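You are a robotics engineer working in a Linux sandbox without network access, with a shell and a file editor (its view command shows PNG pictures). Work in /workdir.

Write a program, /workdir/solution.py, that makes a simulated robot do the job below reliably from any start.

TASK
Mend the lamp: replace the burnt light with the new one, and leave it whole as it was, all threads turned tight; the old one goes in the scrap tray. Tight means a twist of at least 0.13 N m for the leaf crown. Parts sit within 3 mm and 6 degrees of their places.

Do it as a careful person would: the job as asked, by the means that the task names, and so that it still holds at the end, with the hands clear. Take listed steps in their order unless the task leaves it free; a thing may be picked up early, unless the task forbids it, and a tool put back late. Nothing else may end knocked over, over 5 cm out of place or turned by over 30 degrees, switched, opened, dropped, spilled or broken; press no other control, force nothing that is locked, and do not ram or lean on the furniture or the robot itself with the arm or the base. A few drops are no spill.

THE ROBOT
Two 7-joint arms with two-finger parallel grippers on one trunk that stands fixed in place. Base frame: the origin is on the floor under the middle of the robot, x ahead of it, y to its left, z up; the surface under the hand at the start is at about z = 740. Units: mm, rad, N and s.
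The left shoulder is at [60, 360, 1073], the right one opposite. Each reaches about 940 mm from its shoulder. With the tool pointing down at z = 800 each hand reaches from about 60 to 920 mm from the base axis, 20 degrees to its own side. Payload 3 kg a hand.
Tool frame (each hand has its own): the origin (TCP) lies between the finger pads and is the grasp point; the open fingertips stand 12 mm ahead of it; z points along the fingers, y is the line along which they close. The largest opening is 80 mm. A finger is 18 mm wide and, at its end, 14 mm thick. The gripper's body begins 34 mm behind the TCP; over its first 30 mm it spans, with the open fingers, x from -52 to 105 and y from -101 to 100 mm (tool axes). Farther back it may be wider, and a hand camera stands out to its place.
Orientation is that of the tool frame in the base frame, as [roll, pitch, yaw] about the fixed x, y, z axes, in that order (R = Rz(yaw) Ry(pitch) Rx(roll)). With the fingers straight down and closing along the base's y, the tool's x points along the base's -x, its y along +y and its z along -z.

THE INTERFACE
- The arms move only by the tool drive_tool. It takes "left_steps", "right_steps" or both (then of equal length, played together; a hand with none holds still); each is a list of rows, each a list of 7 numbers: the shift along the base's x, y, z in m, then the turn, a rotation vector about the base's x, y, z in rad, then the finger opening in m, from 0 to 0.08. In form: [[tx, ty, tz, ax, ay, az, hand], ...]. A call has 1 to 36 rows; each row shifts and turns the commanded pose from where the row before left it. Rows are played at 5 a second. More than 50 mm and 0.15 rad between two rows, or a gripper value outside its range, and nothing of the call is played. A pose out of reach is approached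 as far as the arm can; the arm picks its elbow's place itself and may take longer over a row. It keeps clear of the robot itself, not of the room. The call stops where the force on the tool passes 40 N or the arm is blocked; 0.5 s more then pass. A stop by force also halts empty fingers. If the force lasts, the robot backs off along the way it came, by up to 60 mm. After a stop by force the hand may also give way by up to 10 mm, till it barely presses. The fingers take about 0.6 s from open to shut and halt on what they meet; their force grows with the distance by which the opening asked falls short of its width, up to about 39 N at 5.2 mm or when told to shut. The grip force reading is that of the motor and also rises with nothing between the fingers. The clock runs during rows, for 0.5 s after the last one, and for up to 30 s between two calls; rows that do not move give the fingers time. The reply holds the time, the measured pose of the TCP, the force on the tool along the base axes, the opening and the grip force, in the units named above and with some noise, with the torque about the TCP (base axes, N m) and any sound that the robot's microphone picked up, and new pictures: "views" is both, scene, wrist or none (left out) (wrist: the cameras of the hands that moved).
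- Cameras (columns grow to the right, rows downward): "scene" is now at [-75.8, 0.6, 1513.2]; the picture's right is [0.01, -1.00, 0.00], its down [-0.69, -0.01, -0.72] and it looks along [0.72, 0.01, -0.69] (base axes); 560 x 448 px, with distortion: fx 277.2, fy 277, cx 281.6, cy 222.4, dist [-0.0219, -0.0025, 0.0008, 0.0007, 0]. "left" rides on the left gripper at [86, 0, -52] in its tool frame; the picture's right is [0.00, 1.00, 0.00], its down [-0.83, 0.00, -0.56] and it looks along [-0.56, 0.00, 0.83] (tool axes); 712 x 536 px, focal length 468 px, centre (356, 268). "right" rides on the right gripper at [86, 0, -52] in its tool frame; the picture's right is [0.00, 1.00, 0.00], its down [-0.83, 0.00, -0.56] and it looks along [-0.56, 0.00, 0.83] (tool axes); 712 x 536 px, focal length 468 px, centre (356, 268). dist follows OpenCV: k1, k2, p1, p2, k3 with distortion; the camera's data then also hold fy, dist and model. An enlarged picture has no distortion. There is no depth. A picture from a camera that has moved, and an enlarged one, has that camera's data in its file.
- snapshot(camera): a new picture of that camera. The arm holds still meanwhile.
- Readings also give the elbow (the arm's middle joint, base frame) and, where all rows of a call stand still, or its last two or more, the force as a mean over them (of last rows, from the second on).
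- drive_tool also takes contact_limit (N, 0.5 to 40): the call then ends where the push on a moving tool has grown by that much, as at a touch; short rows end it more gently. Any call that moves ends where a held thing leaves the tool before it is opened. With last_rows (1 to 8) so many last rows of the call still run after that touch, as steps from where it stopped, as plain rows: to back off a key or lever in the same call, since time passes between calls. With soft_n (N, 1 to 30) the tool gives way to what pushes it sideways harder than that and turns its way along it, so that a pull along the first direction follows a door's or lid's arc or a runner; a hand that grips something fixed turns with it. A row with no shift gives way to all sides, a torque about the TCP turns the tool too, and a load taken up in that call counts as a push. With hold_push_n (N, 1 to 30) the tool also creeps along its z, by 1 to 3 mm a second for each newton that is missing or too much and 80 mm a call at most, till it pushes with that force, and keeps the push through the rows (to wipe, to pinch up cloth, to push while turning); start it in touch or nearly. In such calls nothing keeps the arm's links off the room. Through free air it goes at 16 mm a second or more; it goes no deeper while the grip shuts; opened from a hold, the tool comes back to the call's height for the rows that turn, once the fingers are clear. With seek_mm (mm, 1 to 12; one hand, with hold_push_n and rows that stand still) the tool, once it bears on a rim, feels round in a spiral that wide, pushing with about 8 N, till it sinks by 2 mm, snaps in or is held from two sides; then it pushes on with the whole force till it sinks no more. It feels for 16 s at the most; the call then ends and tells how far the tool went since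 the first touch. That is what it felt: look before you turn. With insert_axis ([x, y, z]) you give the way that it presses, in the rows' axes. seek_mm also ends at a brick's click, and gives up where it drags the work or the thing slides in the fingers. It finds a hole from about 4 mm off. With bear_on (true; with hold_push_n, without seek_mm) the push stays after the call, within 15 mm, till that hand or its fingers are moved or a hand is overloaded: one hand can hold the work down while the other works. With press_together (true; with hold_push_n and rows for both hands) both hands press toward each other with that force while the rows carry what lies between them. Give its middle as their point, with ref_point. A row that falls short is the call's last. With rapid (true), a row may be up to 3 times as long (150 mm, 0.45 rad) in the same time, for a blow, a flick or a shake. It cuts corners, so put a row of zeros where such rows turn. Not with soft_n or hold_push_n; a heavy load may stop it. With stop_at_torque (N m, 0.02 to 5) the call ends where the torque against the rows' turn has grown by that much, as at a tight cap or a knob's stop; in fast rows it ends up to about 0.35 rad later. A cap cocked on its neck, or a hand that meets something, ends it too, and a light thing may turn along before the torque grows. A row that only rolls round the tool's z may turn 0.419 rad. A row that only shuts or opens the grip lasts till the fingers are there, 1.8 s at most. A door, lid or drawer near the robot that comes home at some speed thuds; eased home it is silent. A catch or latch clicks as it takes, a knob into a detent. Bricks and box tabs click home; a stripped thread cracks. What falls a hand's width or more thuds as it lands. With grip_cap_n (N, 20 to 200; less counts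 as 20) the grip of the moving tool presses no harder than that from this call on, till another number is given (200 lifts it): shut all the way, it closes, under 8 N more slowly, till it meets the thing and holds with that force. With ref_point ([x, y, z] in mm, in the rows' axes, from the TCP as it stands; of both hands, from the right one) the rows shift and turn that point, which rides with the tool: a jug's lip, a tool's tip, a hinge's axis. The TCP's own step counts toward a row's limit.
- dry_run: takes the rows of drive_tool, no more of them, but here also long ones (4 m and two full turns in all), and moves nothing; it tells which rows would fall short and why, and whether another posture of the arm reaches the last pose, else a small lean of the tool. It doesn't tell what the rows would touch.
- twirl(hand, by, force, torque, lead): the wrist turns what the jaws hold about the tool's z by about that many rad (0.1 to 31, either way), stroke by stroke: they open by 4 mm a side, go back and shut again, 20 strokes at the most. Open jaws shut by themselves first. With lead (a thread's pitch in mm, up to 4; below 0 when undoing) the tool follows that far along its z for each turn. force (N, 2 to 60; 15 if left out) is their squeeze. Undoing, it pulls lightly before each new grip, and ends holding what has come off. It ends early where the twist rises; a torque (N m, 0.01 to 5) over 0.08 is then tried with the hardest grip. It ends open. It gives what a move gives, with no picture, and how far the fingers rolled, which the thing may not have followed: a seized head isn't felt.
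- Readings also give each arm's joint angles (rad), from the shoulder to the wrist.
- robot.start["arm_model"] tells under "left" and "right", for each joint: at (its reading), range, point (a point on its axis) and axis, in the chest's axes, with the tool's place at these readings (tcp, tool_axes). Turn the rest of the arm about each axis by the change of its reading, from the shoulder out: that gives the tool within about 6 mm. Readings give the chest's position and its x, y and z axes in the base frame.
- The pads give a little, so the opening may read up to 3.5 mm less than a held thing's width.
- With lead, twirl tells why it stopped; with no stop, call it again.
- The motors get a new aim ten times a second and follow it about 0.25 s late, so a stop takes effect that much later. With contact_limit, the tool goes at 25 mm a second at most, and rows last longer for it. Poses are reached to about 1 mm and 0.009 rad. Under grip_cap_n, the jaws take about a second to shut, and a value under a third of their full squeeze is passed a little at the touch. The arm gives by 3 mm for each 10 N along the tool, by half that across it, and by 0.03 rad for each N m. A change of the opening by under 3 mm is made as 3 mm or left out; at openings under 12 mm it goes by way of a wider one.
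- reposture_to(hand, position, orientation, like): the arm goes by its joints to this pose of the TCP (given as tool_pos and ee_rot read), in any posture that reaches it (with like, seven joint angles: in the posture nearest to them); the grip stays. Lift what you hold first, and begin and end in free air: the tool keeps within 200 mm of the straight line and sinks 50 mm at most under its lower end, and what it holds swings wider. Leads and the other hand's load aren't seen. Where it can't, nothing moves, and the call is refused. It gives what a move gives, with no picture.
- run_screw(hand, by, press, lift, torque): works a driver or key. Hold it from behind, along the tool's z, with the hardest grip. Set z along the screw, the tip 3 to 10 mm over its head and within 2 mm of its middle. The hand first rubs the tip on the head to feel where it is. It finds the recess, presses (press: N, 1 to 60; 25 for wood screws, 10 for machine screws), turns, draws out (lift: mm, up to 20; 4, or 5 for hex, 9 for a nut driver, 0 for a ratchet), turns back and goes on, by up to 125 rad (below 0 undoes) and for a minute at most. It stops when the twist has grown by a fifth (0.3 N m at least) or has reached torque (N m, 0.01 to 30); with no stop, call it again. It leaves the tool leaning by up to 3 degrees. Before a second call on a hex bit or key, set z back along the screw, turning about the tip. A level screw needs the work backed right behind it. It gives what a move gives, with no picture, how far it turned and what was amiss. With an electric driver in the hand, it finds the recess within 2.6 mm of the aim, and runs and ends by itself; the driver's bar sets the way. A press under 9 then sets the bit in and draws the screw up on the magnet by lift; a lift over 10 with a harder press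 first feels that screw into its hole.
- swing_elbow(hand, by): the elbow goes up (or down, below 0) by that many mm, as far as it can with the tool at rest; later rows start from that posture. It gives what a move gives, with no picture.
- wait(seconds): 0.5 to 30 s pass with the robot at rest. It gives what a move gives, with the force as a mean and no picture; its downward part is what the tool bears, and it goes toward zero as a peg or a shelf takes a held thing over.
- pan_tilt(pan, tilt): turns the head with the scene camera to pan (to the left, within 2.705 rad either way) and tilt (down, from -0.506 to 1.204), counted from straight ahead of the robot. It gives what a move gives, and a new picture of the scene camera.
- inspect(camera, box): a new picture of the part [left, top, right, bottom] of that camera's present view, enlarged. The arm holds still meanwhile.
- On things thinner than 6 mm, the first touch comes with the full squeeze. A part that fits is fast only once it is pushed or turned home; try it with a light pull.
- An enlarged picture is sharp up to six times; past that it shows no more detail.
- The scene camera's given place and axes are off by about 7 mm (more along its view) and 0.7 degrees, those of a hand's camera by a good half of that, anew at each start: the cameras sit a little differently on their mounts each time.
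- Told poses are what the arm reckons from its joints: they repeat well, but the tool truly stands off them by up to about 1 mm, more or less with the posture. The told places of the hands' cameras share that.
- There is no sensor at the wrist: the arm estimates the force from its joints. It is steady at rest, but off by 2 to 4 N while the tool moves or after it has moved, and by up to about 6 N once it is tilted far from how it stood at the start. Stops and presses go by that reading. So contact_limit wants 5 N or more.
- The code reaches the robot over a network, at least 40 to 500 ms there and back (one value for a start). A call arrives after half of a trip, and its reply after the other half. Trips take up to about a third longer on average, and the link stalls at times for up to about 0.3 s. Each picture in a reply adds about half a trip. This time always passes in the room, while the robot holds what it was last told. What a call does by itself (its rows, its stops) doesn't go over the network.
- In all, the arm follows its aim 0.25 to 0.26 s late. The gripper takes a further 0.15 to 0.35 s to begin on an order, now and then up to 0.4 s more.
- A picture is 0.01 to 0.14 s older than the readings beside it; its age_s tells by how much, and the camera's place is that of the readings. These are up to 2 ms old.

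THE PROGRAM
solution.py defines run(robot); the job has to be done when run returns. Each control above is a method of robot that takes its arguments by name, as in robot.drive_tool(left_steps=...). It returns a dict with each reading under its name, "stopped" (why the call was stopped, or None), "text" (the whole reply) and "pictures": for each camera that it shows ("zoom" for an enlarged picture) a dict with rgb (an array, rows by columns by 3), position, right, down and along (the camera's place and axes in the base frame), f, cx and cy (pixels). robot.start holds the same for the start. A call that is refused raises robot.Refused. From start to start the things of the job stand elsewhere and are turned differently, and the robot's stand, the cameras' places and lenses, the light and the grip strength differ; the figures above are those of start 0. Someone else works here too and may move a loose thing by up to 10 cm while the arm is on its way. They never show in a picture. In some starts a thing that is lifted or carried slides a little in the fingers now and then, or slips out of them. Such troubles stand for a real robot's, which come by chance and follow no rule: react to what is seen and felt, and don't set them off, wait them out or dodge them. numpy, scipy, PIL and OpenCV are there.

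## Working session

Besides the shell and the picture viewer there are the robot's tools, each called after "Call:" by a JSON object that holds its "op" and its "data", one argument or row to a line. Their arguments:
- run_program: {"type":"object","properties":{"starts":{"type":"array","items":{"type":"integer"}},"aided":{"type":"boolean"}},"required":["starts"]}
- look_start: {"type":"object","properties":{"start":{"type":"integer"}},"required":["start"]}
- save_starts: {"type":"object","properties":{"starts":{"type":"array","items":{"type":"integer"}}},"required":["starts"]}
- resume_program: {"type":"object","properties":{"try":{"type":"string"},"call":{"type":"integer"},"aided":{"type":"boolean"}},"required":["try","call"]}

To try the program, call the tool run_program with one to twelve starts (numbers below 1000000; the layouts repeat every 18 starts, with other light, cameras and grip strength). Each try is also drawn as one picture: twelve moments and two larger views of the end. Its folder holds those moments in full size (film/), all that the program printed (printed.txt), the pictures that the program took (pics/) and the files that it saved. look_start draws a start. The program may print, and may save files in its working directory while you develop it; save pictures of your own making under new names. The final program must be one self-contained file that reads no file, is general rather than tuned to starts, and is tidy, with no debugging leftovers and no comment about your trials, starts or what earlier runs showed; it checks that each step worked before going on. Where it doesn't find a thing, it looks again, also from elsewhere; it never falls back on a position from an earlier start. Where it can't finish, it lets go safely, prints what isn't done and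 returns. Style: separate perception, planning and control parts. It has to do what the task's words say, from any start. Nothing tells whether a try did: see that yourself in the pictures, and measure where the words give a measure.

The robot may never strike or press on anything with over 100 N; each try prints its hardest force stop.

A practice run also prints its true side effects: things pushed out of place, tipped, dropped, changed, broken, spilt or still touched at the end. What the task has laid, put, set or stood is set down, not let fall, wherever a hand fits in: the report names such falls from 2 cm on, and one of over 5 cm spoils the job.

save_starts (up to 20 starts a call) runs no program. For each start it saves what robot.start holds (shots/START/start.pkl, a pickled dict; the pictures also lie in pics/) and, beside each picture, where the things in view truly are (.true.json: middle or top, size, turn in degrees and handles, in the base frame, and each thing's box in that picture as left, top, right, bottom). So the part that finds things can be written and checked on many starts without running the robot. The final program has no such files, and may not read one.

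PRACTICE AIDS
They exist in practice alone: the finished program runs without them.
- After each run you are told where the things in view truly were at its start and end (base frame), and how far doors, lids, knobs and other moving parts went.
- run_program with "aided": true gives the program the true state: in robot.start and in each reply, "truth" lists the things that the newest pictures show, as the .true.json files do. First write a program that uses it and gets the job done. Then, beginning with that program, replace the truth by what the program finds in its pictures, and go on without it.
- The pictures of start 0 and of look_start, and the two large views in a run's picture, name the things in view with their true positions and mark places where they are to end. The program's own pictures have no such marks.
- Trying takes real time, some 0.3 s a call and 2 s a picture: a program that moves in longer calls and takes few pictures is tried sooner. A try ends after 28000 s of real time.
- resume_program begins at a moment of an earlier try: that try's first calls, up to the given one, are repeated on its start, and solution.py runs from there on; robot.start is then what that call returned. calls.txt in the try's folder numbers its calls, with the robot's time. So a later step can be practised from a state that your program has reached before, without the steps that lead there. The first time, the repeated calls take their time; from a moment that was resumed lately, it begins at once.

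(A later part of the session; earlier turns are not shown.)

View /workdir/pics/scenes0.png

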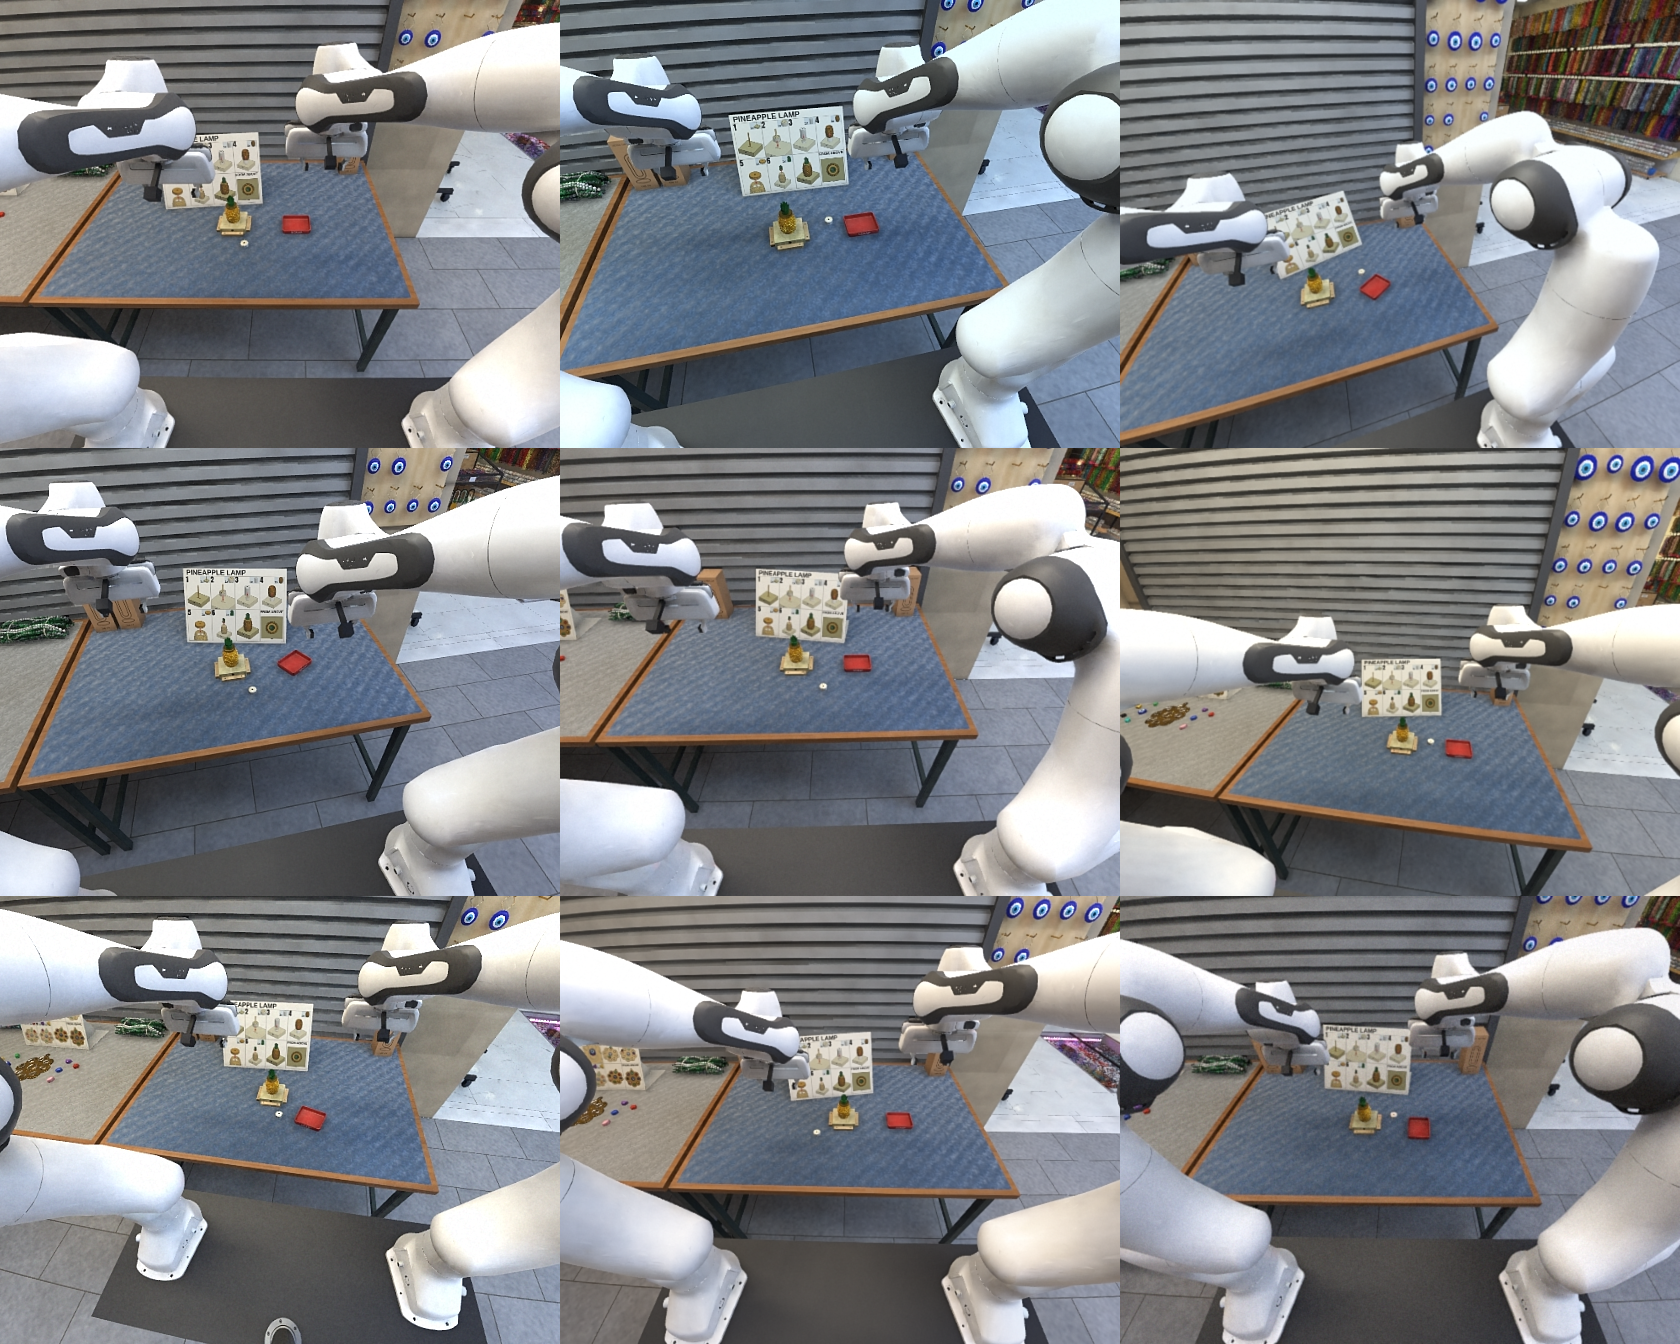

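View /workdir/pics/scenes1.png

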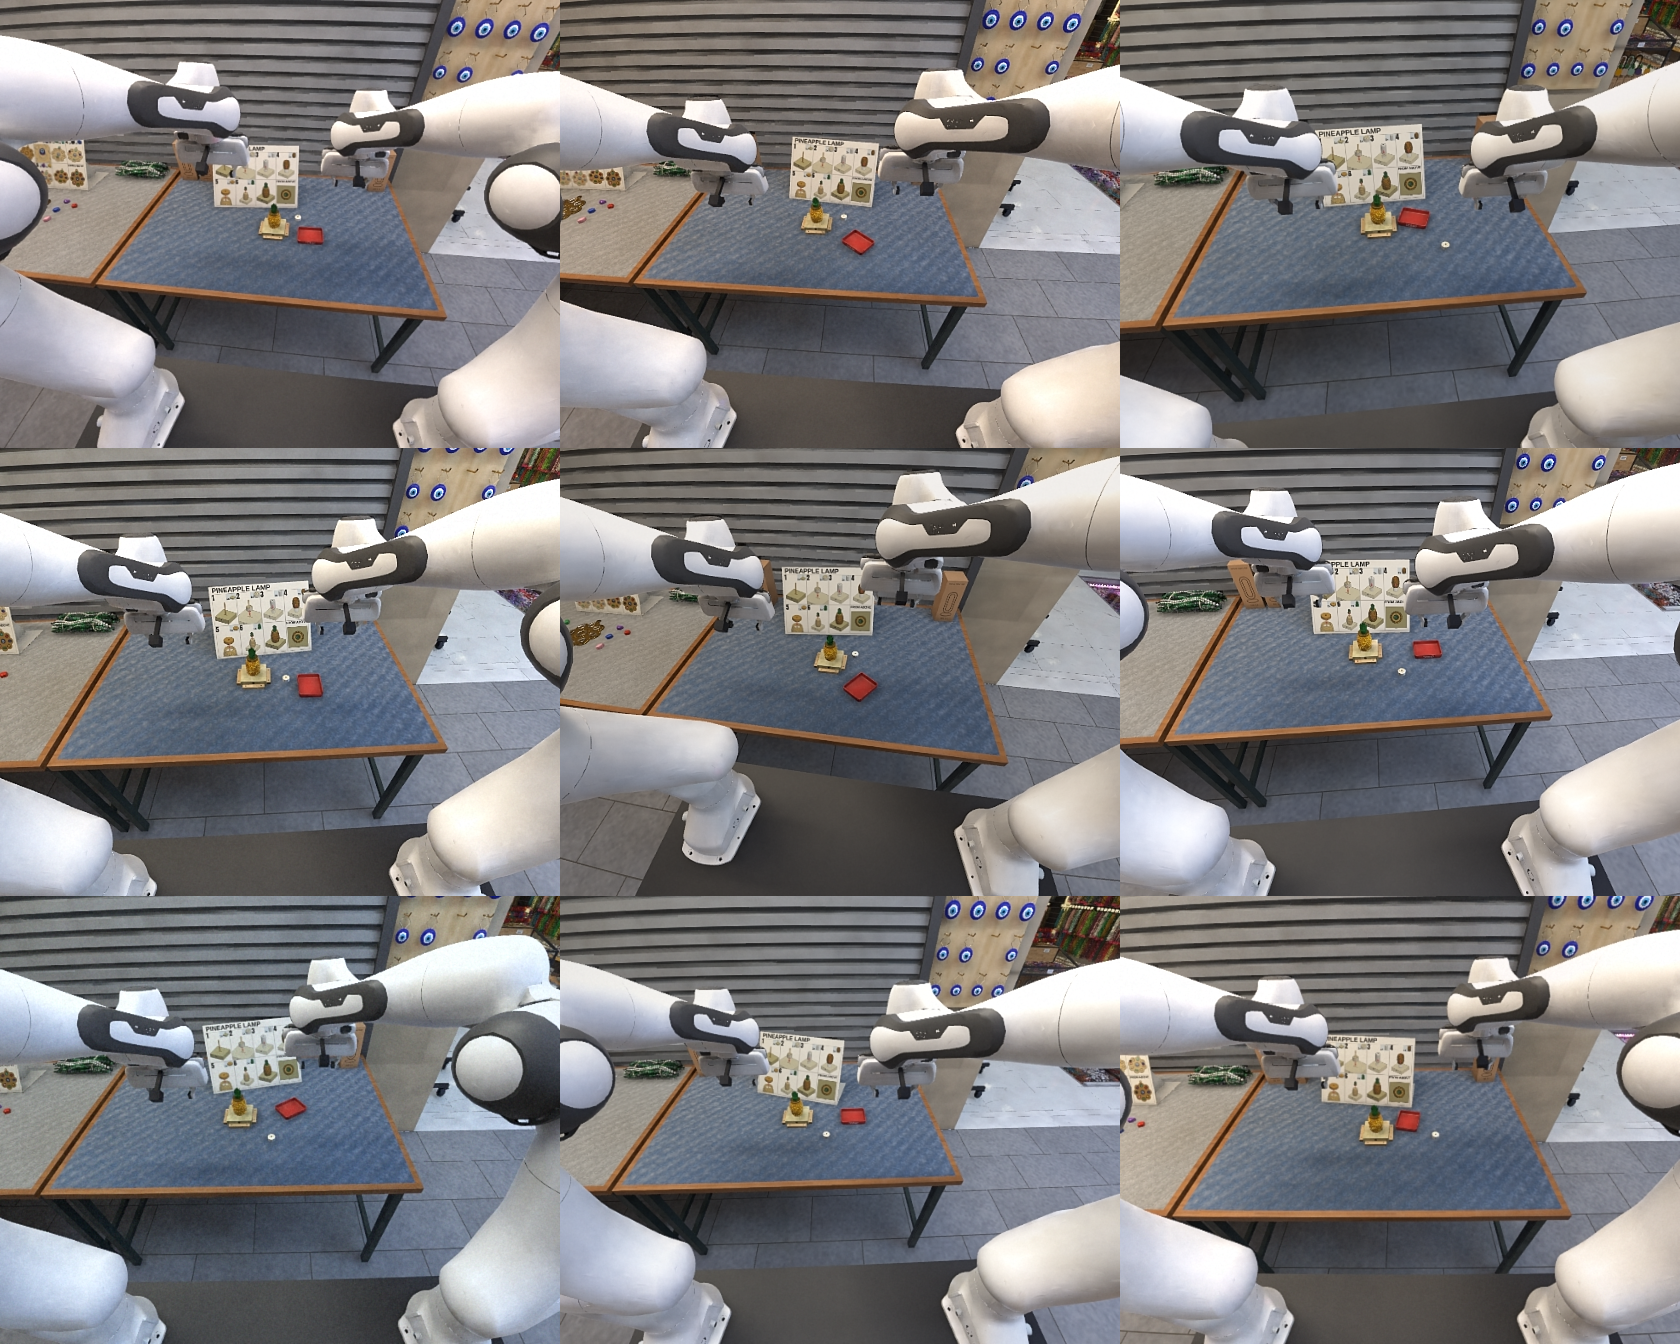

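```bash
cd /workdir && cat > solution.py <<'EOF'
import numpy as np
def run(robot):
    r = robot.inspect(camera="scene", box=[165,100,295,200])
    print({k:v for k,v in r.items() if k!='pictures'})
    print({k:(v if k!='rgb' else v.shape) for k,v in r['pictures']['zoom'].items()})
    robot.inspect(camera="scene", box=[195,195,270,255])
    robot.inspect(camera="scene", box=[165,105,235,160])
    robot.inspect(camera="scene", box=[225,105,295,160])
    robot.inspect(camera="scene", box=[170,145,240,200])
    # tilt left hand to look at the leaflet
    n=10
    rows=[[-0.05/n,-0.2/n,0.0,0,-0.55/n,0,0.08]]*n
    r=robot.drive_tool(left_steps=rows,views="wrist")
    print({k:v for k,v in r.items() if k!='pictures'})
    robot.inspect(camera="left", box=[130,130,360,300])
    robot.inspect(camera="left", box=[330,130,560,300])
    robot.inspect(camera="left", box=[130,260,360,430])
    robot.inspect(camera="left", box=[330,260,560,430])
EOF
```

```text
(no output)
```

Call:
{"op": "run_program", "data": {
  "starts": [1],
  "aided": true
}}

```text
start 1: the program ran to its end; ended at 5 s after 10 calls; force stops 0; side effects: none; picture: runs/002_start1/film.png
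truly, at the start (base frame, mm): citrine shade middle [635.0, 10.0, 804.0], turned -90.0 degrees; brass collar middle [635.0, 10.0, 842.0], turned -90.0 degrees; new light middle [669.0, -133.0, 748.0], turned 95.0 degrees; leaf crown middle [635.0, 10.0, 871.0], turned -90.0 degrees; scrap tray top [625.0, -240.0, 744.0], turned -90.0 degrees; scrap tray middle [625.0, -240.0, 751.0], turned -90.0 degrees; marble lamp foot middle [635.0, 10.0, 800.0], turned -90.0 degrees
truly, at the end (base frame, mm): citrine shade middle [635.0, 10.0, 804.0], turned -90.0 degrees; brass collar middle [635.0, 10.0, 842.0], turned -90.0 degrees; new light middle [669.0, -133.0, 748.0], turned 95.0 degrees; leaf crown middle [635.0, 10.0, 871.0], turned -90.0 degrees; scrap tray top [625.0, -240.0, 744.0], turned -90.0 degrees; marble lamp foot middle [635.0, 10.0, 800.0], turned -90.0 degrees; scrap tray middle [625.0, -240.0, 751.0], turned -90.0 degrees
ft_moment: [0.08, -0.12, -0.05]\nleft_finger_gap: 80.0\nleft_grip_force: 0.1\nleft_joint angles: [0.311, 0.026, 0.267, 2.243, -0.663, 0.496, 1.105]\nleft_elbow: [137.0, 312.8, 1387.1]\nright_tool_pos: [548.9, -272.6, 1055.6]\nright_ee_rot: [-3.141, 0.0, 3.141]\nright_wrist_force: [-0.5, 0.4, 0.1]\nright_moment: [-0.1, -0.12, -0.07]\nright_finger_gap: 80.0\nright_grip_force: 0.0\nright_joint angles: [0.096, -0.134, 0.079, 2.265, 0.012, 1.009, 0.168]\nright_elbow: [98.0, -350.1, 1397.0]\nleft joints allow a turn about the tool's z of: [4.712, -0.873]\nchest position: [0.0, 0.1, 1073.0]\nchest axes: [[1.0, 0.0, 0.0], [0.0, 1.0, 0.0], [0.0, 0.0, 1.0]]\nhead pan, tilt: [-0.215, 0.792]", 'clock': 3.7, 'left_tool_pos': [569.0, 44.0, 1047.4], 'left_ee_rot': [3.137, 0.548, 3.14], 'left_wrist_force': [0.7, 0.6, -0.9], 'left_moment': [0.08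, -0.12, -0.05], 'left_finger_gap': 80.0, 'left_grip_force': 0.1, 'left_joint angles': [0.311, 0.026, 0.267, 2.243, -0.663, 0.496, 1.105], 'left_elbow': [137.0, 312.8, 1387.1], 'right_tool_pos': [548.9, -272.6, 1055.6], 'right_ee_rot': [-3.141, 0.0, 3.141], 'right_wrist_force': [-0.5, 0.4, 0.1], 'right_moment': [-0.1, -0.12, -0.07], 'right_finger_gap': 80.0, 'right_grip_force': 0.0, 'right_joint angles': [0.096, -0.134, 0.079, 2.265, 0.012, 1.009, 0.168], 'right_elbow': [98.0, -350.1, 1397.0], "left joints allow a turn about the tool's z of": [4.712, -0.873], 'chest position': [0.0, 0.1, 1073.0], 'chest axes': [[1.0, 0.0, 0.0], [0.0, 1.0, 0.0], [0.0, 0.0, 1.0]], 'head pan, tilt': [-0.215, 0.792], 'truth': [{'name': 'citrine shade', 'centre': [635.0, 10.0, 804.0], 'size': [56.0, 54.0, 72.0], 'yaw': -90.0, 'tilt': 0, 'foot_top_z': [768.0, 840.0]}, {'name': 'brass collar', 'centre': [635.0, 10.0, 842.0], 'size': [43.0, 42.0, 14.0], 'yaw': -90.0, 'tilt': 0, 'foot_top_z': [835.0, 849.0]}, {'name': 'new light', 'centre': [669.0, -133.0, 748.0], 'size': [28.0, 28.0, 15.0], 'yaw': 95.0, 'tilt': 0, 'foot_top_z': [740.0, 755.0]}, {'name': 'leaf crown', 'centre': [635.0, 10.0, 871.0], 'size': [28.0, 28.0, 45.0], 'yaw': -90.0, 'tilt': 0, 'foot_top_z': [849.0, 894.0]}, {'name': 'scrap tray', 'top': [625.0, -240.0, 744.0], 'size': [104.0, 84.0], 'yaw': -90.0}, {'name': 'marble lamp foot', 'centre': [635.0, 10.0, 800.0], 'size': [100.0, 100.0, 119.0], 'yaw': -90.0, 'tilt': 0, 'foot_top_z': [740.0, 859.0]}, {'name': 'scrap tray', 'centre': [625.0, -240.0, 751.0], 'size': [110.0, 90.0, 22.0], 'yaw': -90.0, 'tilt': 0, 'foot_top_z': [740.0, 762.0]}]}
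```

```bash
cd /workdir && ls -R runs/002_start1; cat runs/002_start1/calls.txt; head -c 5000 runs/002_start1/printed.txt
```

```text
runs/002_start1:
calls.txt
film
film.png
pics
printed.txt
solution.py

runs/002_start1/film:
00_0s.png
01_0s.png
02_0s.png
03_0s.png
04_0s.png
05_0s.png
06_5s.png
07_5s.png
08_5s.png
09_5s.png
10_5s.png
11_5s.png

runs/002_start1/pics:
000_left.json
000_left.png
000_right.json
000_right.png
000_scene.json
000_scene.png
001_zoom.json
001_zoom.png
002_zoom.json
002_zoom.png
003_zoom.json
003_zoom.png
004_zoom.json
004_zoom.png
005_zoom.json
005_zoom.png
006_left.json
006_left.png
007_zoom.json
007_zoom.png
008_zoom.json
008_zoom.png
009_zoom.json
009_zoom.png
010_zoom.json
010_zoom.png
1 0.1 s inspect
2 0.3 s inspect
3 0.5 s inspect
4 0.7 s inspect
5 0.9 s inspect
6 3.7 s drive_tool
7 3.9 s inspect
8 4.2 s inspect
9 4.4 s inspect
10 4.6 s inspect
{'stopped': None, 'text': '4.27 times; it has an f, cx and cy of its own', '4.27 times; it has an f, cx and cy of its own': '', 'truth': [{'name': 'citrine shade', 'centre': [635.0, 10.0, 804.0], 'size': [56.0, 54.0, 72.0], 'yaw': -90.0, 'tilt': 0, 'foot_top_z': [768.0, 840.0]}, {'name': 'brass collar', 'centre': [635.0, 10.0, 842.0], 'size': [43.0, 42.0, 14.0], 'yaw': -90.0, 'tilt': 0, 'foot_top_z': [835.0, 849.0]}, {'name': 'new light', 'centre': [669.0, -133.0, 748.0], 'size': [28.0, 28.0, 15.0], 'yaw': 95.0, 'tilt': 0, 'foot_top_z': [740.0, 755.0]}, {'name': 'leaf crown', 'centre': [635.0, 10.0, 871.0], 'size': [28.0, 28.0, 45.0], 'yaw': -90.0, 'tilt': 0, 'foot_top_z': [849.0, 894.0]}, {'name': 'scrap tray', 'top': [625.0, -240.0, 744.0], 'size': [104.0, 84.0], 'yaw': -90.0}, {'name': 'scrap tray', 'centre': [625.0, -240.0, 751.0], 'size': [110.0, 90.0, 22.0], 'yaw': -90.0, 'tilt': 0, 'foot_top_z':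 [740.0, 762.0]}, {'name': 'marble lamp foot', 'centre': [635.0, 10.0, 800.0], 'size': [100.0, 100.0, 119.0], 'yaw': -90.0, 'tilt': 0, 'foot_top_z': [740.0, 859.0]}]}
{'position': array([ -79.3,  -18.5, 1510.7]), 'right': array([-0.213 , -0.9771,  0.    ]), 'down': array([-0.696 ,  0.1517, -0.7018]), 'along': array([ 0.6857, -0.1495, -0.7124]), 'f': 1303.8, 'cx': 502.5, 'cy': 534.4, 'age_s': 0.033, 'rgb': (445, 560, 3)}
{'stopped': None, 'text': "clock: 3.7\nleft_tool_pos: [569.0, 44.0, 1047.4]\nleft_ee_rot: [3.137, 0.548, 3.14]\nleft_wrist_force: [0.7, 0.6, -0.9]\nleft_moment: [0.08, -0.12, -0.05]\nleft_finger_gap: 80.0\nleft_grip_force: 0.1\nleft_joint angles: [0.311, 0.026, 0.267, 2.243, -0.663, 0.496, 1.105]\nleft_elbow: [137.0, 312.8, 1387.1]\nright_tool_pos: [548.9, -272.6, 1055.6]\nright_ee_rot: [-3.141, 0.0, 3.141]\nright_wrist_force: [-0.5, 0.4, 0.1]\nright_moment: [-0.1, -0.12, -0.07]\nright_finger_gap: 80.0\nright_grip_force: 0.0\nright_joint angles: [0.096, -0.134, 0.079, 2.265, 0.012, 1.009, 0.168]\nright_elbow: [98.0, -350.1, 1397.0]\nleft joints allow a turn about the tool's z of: [4.712, -0.873]\nchest position: [0.0, 0.1, 1073.0]\nchest axes: [[1.0, 0.0, 0.0], [0.0, 1.0, 0.0], [0.0, 0.0, 1.0]]\nhead pan, tilt: [-0.215, 0.792]", 'clock': 3.7, 'left_tool_pos': [569.0, 44.0, 1047.4], 'left_ee_rot': [3.137, 0.548, 3.14], 'left_wrist_force': [0.7, 0.6, -0.9], 'left_moment': [0.08, -0.12, -0.05], 'left_finger_gap': 80.0, 'left_grip_force': 0.1, 'left_joint angles': [0.311, 0.026, 0.267, 2.243, -0.663, 0.496, 1.105], 'left_elbow': [137.0, 312.8, 1387.1], 'right_tool_pos': [548.9, -272.6, 1055.6], 'right_ee_rot': [-3.141, 0.0, 3.141], 'right_wrist_force': [-0.5, 0.4, 0.1], 'right_moment': [-0.1, -0.12, -0.07], 'right_finger_gap': 80.0, 'right_grip_force': 0.0, 'right_joint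 angles': [0.096, -0.134, 0.079, 2.265, 0.012, 1.009, 0.168], 'right_elbow': [98.0, -350.1, 1397.0], "left joints allow a turn about the tool's z of": [4.712, -0.873], 'chest position': [0.0, 0.1, 1073.0], 'chest axes': [[1.0, 0.0, 0.0], [0.0, 1.0, 0.0], [0.0, 0.0, 1.0]], 'head pan, tilt': [-0.215, 0.792], 'truth': [{'name': 'citrine shade', 'centre': [635.0, 10.0, 804.0], 'size': [56.0, 54.0, 72.0], 'yaw': -90.0, 'tilt': 0, 'foot_top_z': [768.0, 840.0]}, {'name': 'brass collar', 'centre': [635.0, 10.0, 842.0], 'size': [43.0, 42.0, 14.0], 'yaw': -90.0, 'tilt': 0, 'foot_top_z': [835.0, 849.0]}, {'name': 'new light', 'centre': [669.0, -133.0, 748.0], 'size': [28.0, 28.0, 15.0], 'yaw': 95.0, 'tilt': 0, 'foot_top_z': [740.0, 755.0]}, {'name': 'leaf crown', 'centre': [635.0, 10.0, 871.0], 'size': [28.0, 28.0, 45.0], 'yaw': -90.0, 'tilt': 0, 'foot_top_z': [849.0, 894.0]}, {'name': 'scrap tray', 'top': [625.0, -240.0, 744.0], 'size': [104.0, 84.0], 'yaw': -90.0}, {'name': 'marble lamp foot', 'centre': [635.0, 10.0, 800.0], 'size': [100.0, 100.0, 119.0], 'yaw': -90.0, 'tilt': 0, 'foot_top_z': [740.0, 859.0]}, {'name': 'scrap tray', 'centre': [625.0, -240.0, 751.0], 'size': [110.0, 90.0, 22.0], 'yaw': -90.0, 'tilt': 0, 'foot_top_z': [740.0, 762.0]}]}
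```

View /workdir/runs/002_start1/film.png

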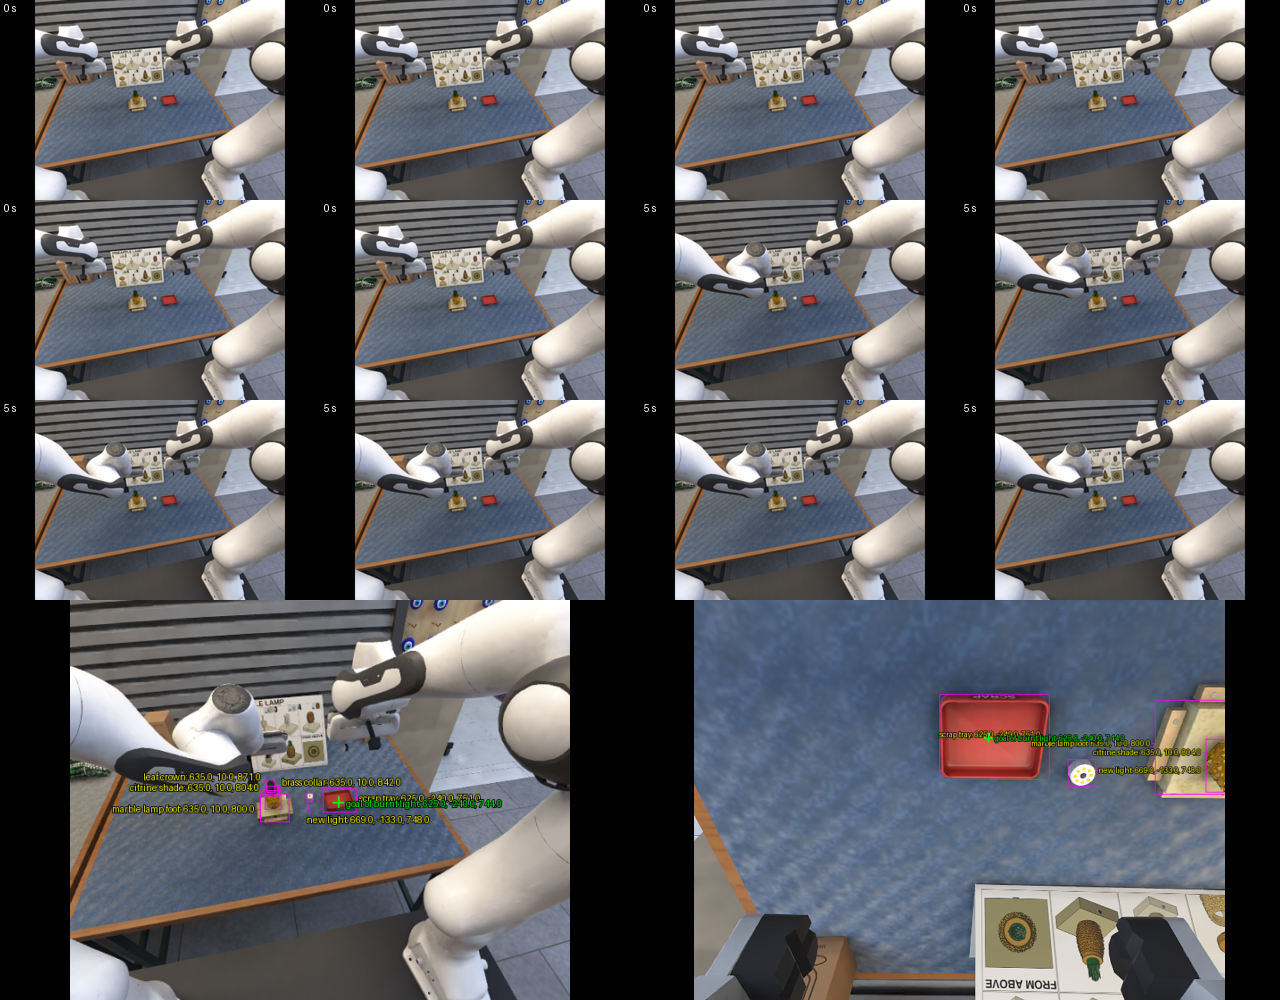

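```bash
cd /workdir && mkdir -p dev && cat > dev/mont.py <<'EOF'
import sys, cv2, numpy as np
def mont(files, out, cols=2, w=None, rot=False):
    ims=[cv2.imread(f) if isinstance(f,str) else f for f in files]
    if rot: ims=[im[::-1,::-1].copy() for im in ims]
    if w: ims=[cv2.resize(im,(w,int(im.shape[0]*w/im.shape[1])),interpolation=cv2.INTER_AREA) for im in ims]
    H=max(i.shape[0] for i in ims); W=max(i.shape[1] for i in ims)
    rows=(len(ims)+cols-1)//cols
    g=np.zeros((rows*H,cols*W,3),np.uint8)
    for k,im in enumerate(ims):
        im=np.ascontiguousarray(im)
        if isinstance(files[k],str):
            p=files[k].split('/')
            cv2.putText(im,(p[-3][:3]+' ' if len(p)>2 else '')+p[-1][:-4],(3,14),cv2.FONT_HERSHEY_SIMPLEX,0.45,(0,255,255),1)
        g[(k//cols)*H:(k//cols)*H+im.shape[0],(k%cols)*W:(k%cols)*W+im.shape[1]]=im
    cv2.imwrite(out,g)
if __name__=='__main__':
    a=sys.argv[1:]
    out,cols,w,rot=a[0],int(a[1]),int(a[2]),int(a[3])
    mont(a[4:],out,cols,w or None,rot)
EOF
P=runs/002_start1/pics; python3 dev/mont.py pics/m.png 2 0 1 $P/007_zoom.png $P/008_zoom.png $P/009_zoom.png $P/010_zoom.png;  python3 dev/mont.py pics/m2.png 3 0 0 $P/00[1-5]_zoom.png
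```

```text
(no output)
```

View /workdir/pics/m.png

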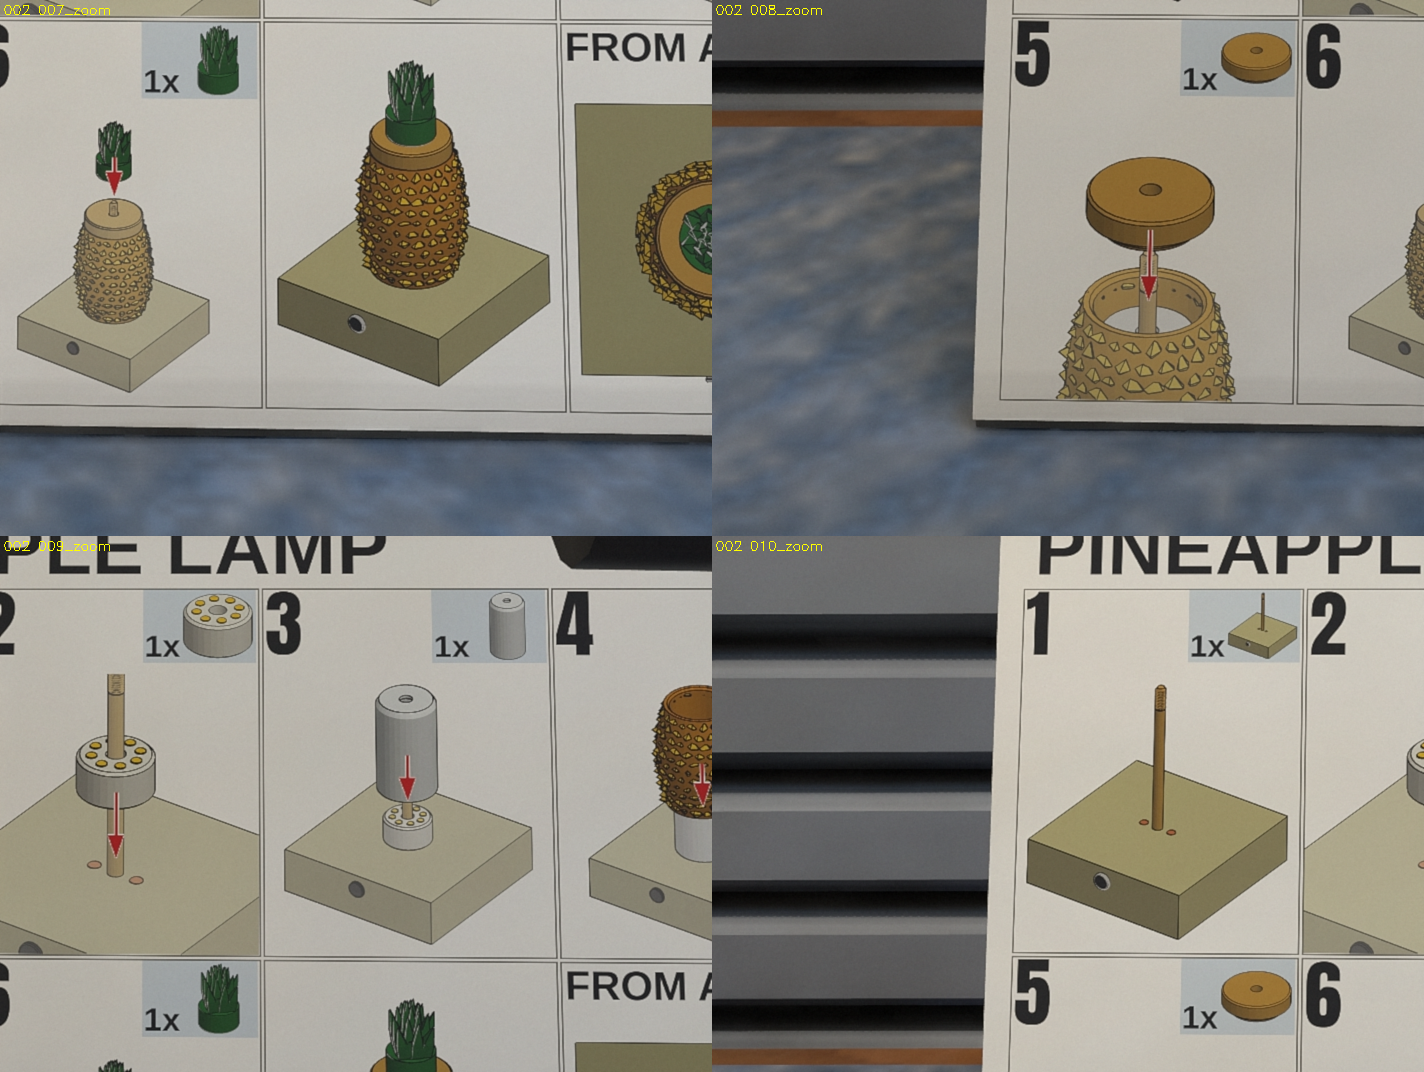

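View /workdir/pics/m2.png

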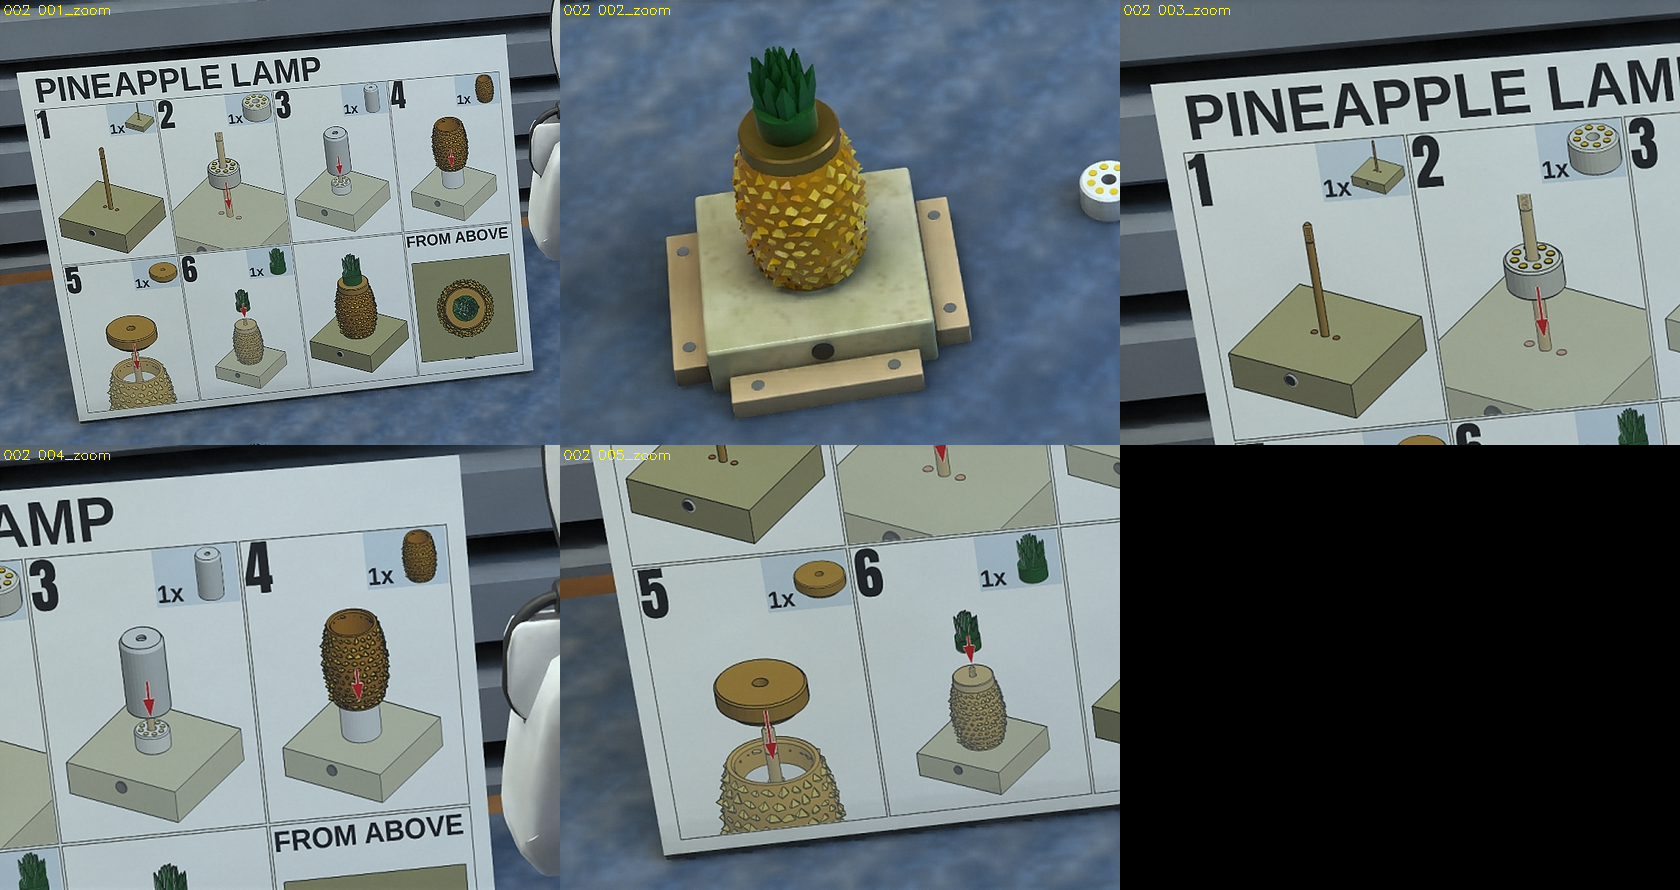

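```bash
cd /workdir && cat > dev/xlib.py <<'EOF'
import numpy as np, cv2, pickle, time
from scipy.spatial.transform import Rotation as Rot
DOWN=np.diag([-1.,1,-1])
def ori(yaw=0.,tilt=0.):
    return Rot.from_euler('z',yaw).as_matrix()@Rot.from_euler('y',-tilt).as_matrix()@DOWN
TR={}
def note(r):
    for t in r.get('truth',[]) or []:
        if 'centre' in t: TR[t['name']]=t
def tr(*names):
    for k,t in TR.items():
        if not names or any(n in k for n in names): print('   T',k,t['centre'],t['size'],t['yaw'],t['tilt'],t['foot_top_z'])
SKIP=('tool_pos','ee_rot','wrist_force','moment','finger_gap','grip_force','joint angles','elbow','chest','head pan','clock','joints allow')
class Arm:
    def __init__(s,robot,side):
        s.robot,s.side=robot,side; s.r=robot.start; note(s.r)
        if side+'_tool_pos' not in s.r: s.r=robot.wait(seconds=0.5)
        s.hand=s.gap/1000 if s.r[side+'_grip_force']<5 else 0.0
    @property
    def p(s): return np.array(s.r[s.side+'_tool_pos'])
    @property
    def R(s): return Rot.from_euler('xyz',s.r[s.side+'_ee_rot']).as_matrix()
    @property
    def gap(s): return s.r[s.side+'_finger_gap']
    def upd(s,r,tag=''):
        s.r=r; note(r); S=s.side
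        extra=[l for l in r['text'].split('\n') if not any(k in l.split(':')[0] for k in SKIP)]
        print(f"{r['clock']:.1f} {S[0]} {tag}",r[S+'_tool_pos'],r[S+'_ee_rot'],'F',r[S+'_wrist_force'],'M',r[S+'_moment'],'gap',r[S+'_finger_gap'],r[S+'_grip_force'],r['stopped'] or '',extra or '')
        return r
    def rows(s,p,R,step=40,astep=0.13,p0=None,R0=None):
        p0=s.p if p0 is None else p0; R0=s.R if R0 is None else R0
        d=np.array(p,float)-p0; w=Rot.from_matrix(R@R0.T).as_rotvec()
        n=int(max(1,np.ceil(np.linalg.norm(d)/step),np.ceil(np.linalg.norm(w)/astep)))
        return [[*map(float,d/n/1000),*map(float,w/n),float(s.hand)]]*n
    def drive(s,rows,tag='',**kw):
        return s.upd(s.robot.drive_tool(**{s.side+'_steps':rows},**kw),tag)
    def go(s,p,R=None,step=40,astep=0.13,hand=None,tag='go',still=0,**kw):
        if hand is not None: s.hand=hand/1000
        rows=s.rows(p,s.R if R is None else R,step,astep)+[[0]*6+[s.hand]]*still
        while rows:
            r=s.drive(rows[:36],tag,**kw); rows=rows[36:]
            if r['stopped']: break
        return r
    def grip(s,w,n=1,**kw):
        s.hand=w/1000
        return s.drive([[0]*6+[s.hand]]*n,'grip',**kw)
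    def snap(s):
        r=s.robot.snapshot(camera=s.side); note(r); return r['pictures'][s.side]
    def zoom(s,box):
        r=s.robot.inspect(camera=s.side,box=[int(b) for b in box]); note(r); return r['pictures']['zoom']
    def zoom_at(s,P,size):
        C=np.array([[0,1,0],[-.8272,0,-.5619],[-.5619,0,.8272]])
        q=C@(s.R.T@(np.array(P)-s.p)-[86,0,-52]); u=356+468*q[0]/q[2]; v=268+468*q[1]/q[2]; h=468*size/q[2]/2; w=h*712/536
        return s.zoom([max(0,u-w),max(0,v-h),min(712,u+w),min(536,v+h)])
def scene_zoom(robot,P,size,cam=None):
    c=cam or robot.snapshot(camera='scene')['pictures']['scene']
    d=np.array(P)-c['position']; z=d@c['along']; u=c['cx']+c['f']*(d@c['right'])/z; v=c['cy']+c['f']*(d@c['down'])/z; h=c['f']*size/z/2; w=h*1.25
    r=robot.inspect(camera='scene',box=[int(max(0,u-w)),int(max(0,v-h)),int(min(560,u+w)),int(min(448,v+h))]); note(r); return r['pictures']['zoom']
EOF
cat > dev/e1.py <<'EOF'
def run(robot):
    L=Arm(robot,'left'); R=Arm(robot,'right')
    c=np.array(TR['leaf crown']['centre']); x,y=c[:2]
    R.go([x,y-260,900],ori(np.pi/2,0.75))
    L.go([x-60,y,960],ori(0,0.3))
    L.snap(); R.snap(); R.zoom_at([x-100,y,1000],200)
    L.go([x,y,930],ori(0,0)); L.go([x,y,930],ori(0,0)); L.go([x,y,930],ori(0,0),still=3)
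    L.snap()
    L.go([x,y,866],ori(0,0),step=10,hand=50)
    L.go([x,y,866],ori(0,0),step=10,still=3)
    L.snap(); R.zoom_at([x,y,860],120)
    L.grip(0,3)
    L.snap(); R.zoom_at([x,y,860],120); tr('crown')
    for i in range(8):
        L.drive([[0,0,0,0,0,0.03,0]]*2+[[0]*7]*3,'turn')
    R.zoom_at([x,y,860],120); tr()
    for i in range(6):
        L.upd(robot.twirl(hand='left',by=-3.14,force=30,lead=-1.0),'twirl')
        R.zoom_at([x,y,860],120); tr('crown')
EOF
cat dev/xlib.py dev/e1.py > solution.py
```

```text
(no output)
```

Call:
{"op": "run_program", "data": {
  "starts": [2],
  "aided": true
}}

```text
start 2: the program ran to its end; ended at 197 s after 37 calls; force stops 0; side effects: none; picture: runs/003_start2/film.png
truly, at the start (base frame, mm): citrine shade middle [685.0, 110.0, 804.0], turned -90.0 degrees; brass collar middle [685.0, 110.0, 842.0], turned -90.0 degrees; new light middle [752.0, -86.0, 748.0], turned 58.0 degrees; leaf crown middle [685.0, 110.0, 871.0], turned -90.0 degrees; scrap tray top [644.0, -128.0, 744.0], turned 126.0 degrees; scrap tray middle [644.0, -128.0, 751.0], turned 126.0 degrees; marble lamp foot middle [685.0, 110.0, 800.0], turned -90.0 degrees
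truly, at the end (base frame, mm): citrine shade middle [685.0, 110.0, 804.0], turned -91.0 degrees; brass collar middle [685.0, 110.0, 842.0], turned -91.0 degrees; new light middle [752.0, -86.0, 748.0], turned 58.0 degrees; leaf crown middle [685.0, 110.0, 875.0], turned -46.0 degrees; scrap tray top [644.0, -128.0, 744.0], turned 126.0 degrees; marble lamp foot middle [685.0, 110.0, 800.0], turned -91.0 degrees; scrap tray middle [644.0, -128.0, 751.0], turned 126.0 degrees; pineapple lamp leaflet middle [986.0, 106.0, 873.0], turned -70.0 degrees
]
   T citrine shade [685.0, 110.0, 804.0] [56.0, 54.0, 72.0] -91.0 0 [768.0, 840.0]
   T brass collar [685.0, 110.0, 842.0] [43.0, 42.0, 14.0] -91.0 0 [835.0, 849.0]
   T new light [752.0, -86.0, 748.0] [28.0, 28.0, 15.0] 58.0 0 [740.0, 755.0]
   T leaf crown [685.0, 110.0, 872.0] [28.0, 28.0, 45.0] -54.0 0 [849.0, 894.0]
   T scrap tray [644.0, -128.0, 751.0] [110.0, 90.0, 22.0] 126.0 0 [740.0, 762.0]
   T marble lamp foot [685.0, 110.0, 800.0] [100.0, 100.0, 119.0] -91.0 0 [740.0, 859.0]
   T pineapple lamp leaflet [986.0, 106.0, 873.0] [420.0, 193.0, 265.0] -70.0 0 [740.0, 1005.0]
48.8 l twirl [684.7, 109.9, 866.1] [3.14, 0.0, -1.602] F [0.5, -0.9, -1.7] M [0.03, 0.09, -0.07] gap 41.3 0.1  ['left_mean force: [0.49, -0.74, -1.86]', 'right_mean force: [-1.86, -0.35, 3.69]', 'fingers rolled: -3.142', 'strokes: 2']
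   T leaf crown [685.0, 110.0, 872.0] [28.0, 28.0, 45.0] 127.0 0 [850.0, 895.0]
78.4 l twirl [684.7, 110.0, 866.8] [-3.138, 0.0, -1.604] F [0.7, -2.2, -2.3] M [0.11, 0.09, -0.05] gap 41.3 0.0  ['left_mean force: [0.82, -2.21, -2.56]', 'right_mean force: [-1.96, -0.53, 3.68]', 'fingers rolled: -3.142', 'strokes: 3']
   T leaf crown [685.0, 110.0, 873.0] [28.0, 28.0, 45.0] -52.0 0 [850.0, 895.0]
108.4 l twirl [684.7, 110.1, 867.2] [3.141, 0.004, -1.599] F [-0.3, -0.6, -1.3] M [0.06, -0.02, 0.12] gap 41.2 0.1  ['left_mean force: [-0.4, -0.64, -1.13]', 'right_mean force: [-1.24, -0.11, 3.93]', 'fingers rolled: -3.142', 'strokes: 3']
   T leaf crown [685.0, 110.0, 873.0] [28.0, 28.0, 45.0] 130.0 0 [851.0, 896.0]
137.7 l twirl [684.7, 109.4, 868.3] [3.138, 0.004, -1.597] F [0.8, -0.9, -1.5] M [0.06, 0.21, 0.02] gap 40.7 0.1  ['left_mean force: [0.94, -1.05, -1.45]', 'right_mean force: [-1.16, 0.1, 3.89]', 'fingers rolled: -3.142', 'strokes: 3']
   T leaf crown [685.0, 110.0, 874.0] [28.0, 28.0, 45.0] -47.0 0 [851.0, 896.0]
167.0 l twirl [684.8, 109.9, 868.5] [3.141, -0.005, -1.599] F [0.8, -0.9, -1.8] M [0.1, -0.09, 0.03] gap 40.7 0.1  ['left_mean force: [0.84, -1.14, -1.86]', 'right_mean force: [-1.09, -0.01, 3.74]', 'fingers rolled: -3.142', 'strokes: 3']
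   T leaf crown [685.0, 110.0, 874.0] [28.0, 28.0, 45.0] 133.0 0 [852.0, 897.0]
196.4 l twirl [684.9, 109.7, 869.2] [-3.138, -0.004, -1.597] F [0.4, -0.6, -1.2] M [-0.14, 0.0, -0.02] gap 40.7 0.1  ['left_mean force: [0.55, -0.76, -1.19]', 'right_mean force: [-1.13, -0.07, 4.14]', 'fingers rolled: -3.142', 'strokes: 3']
   T leaf crown [685.0, 110.0, 875.0] [28.0, 28.0, 45.0] -46.0 0 [852.0, 897.0]
```

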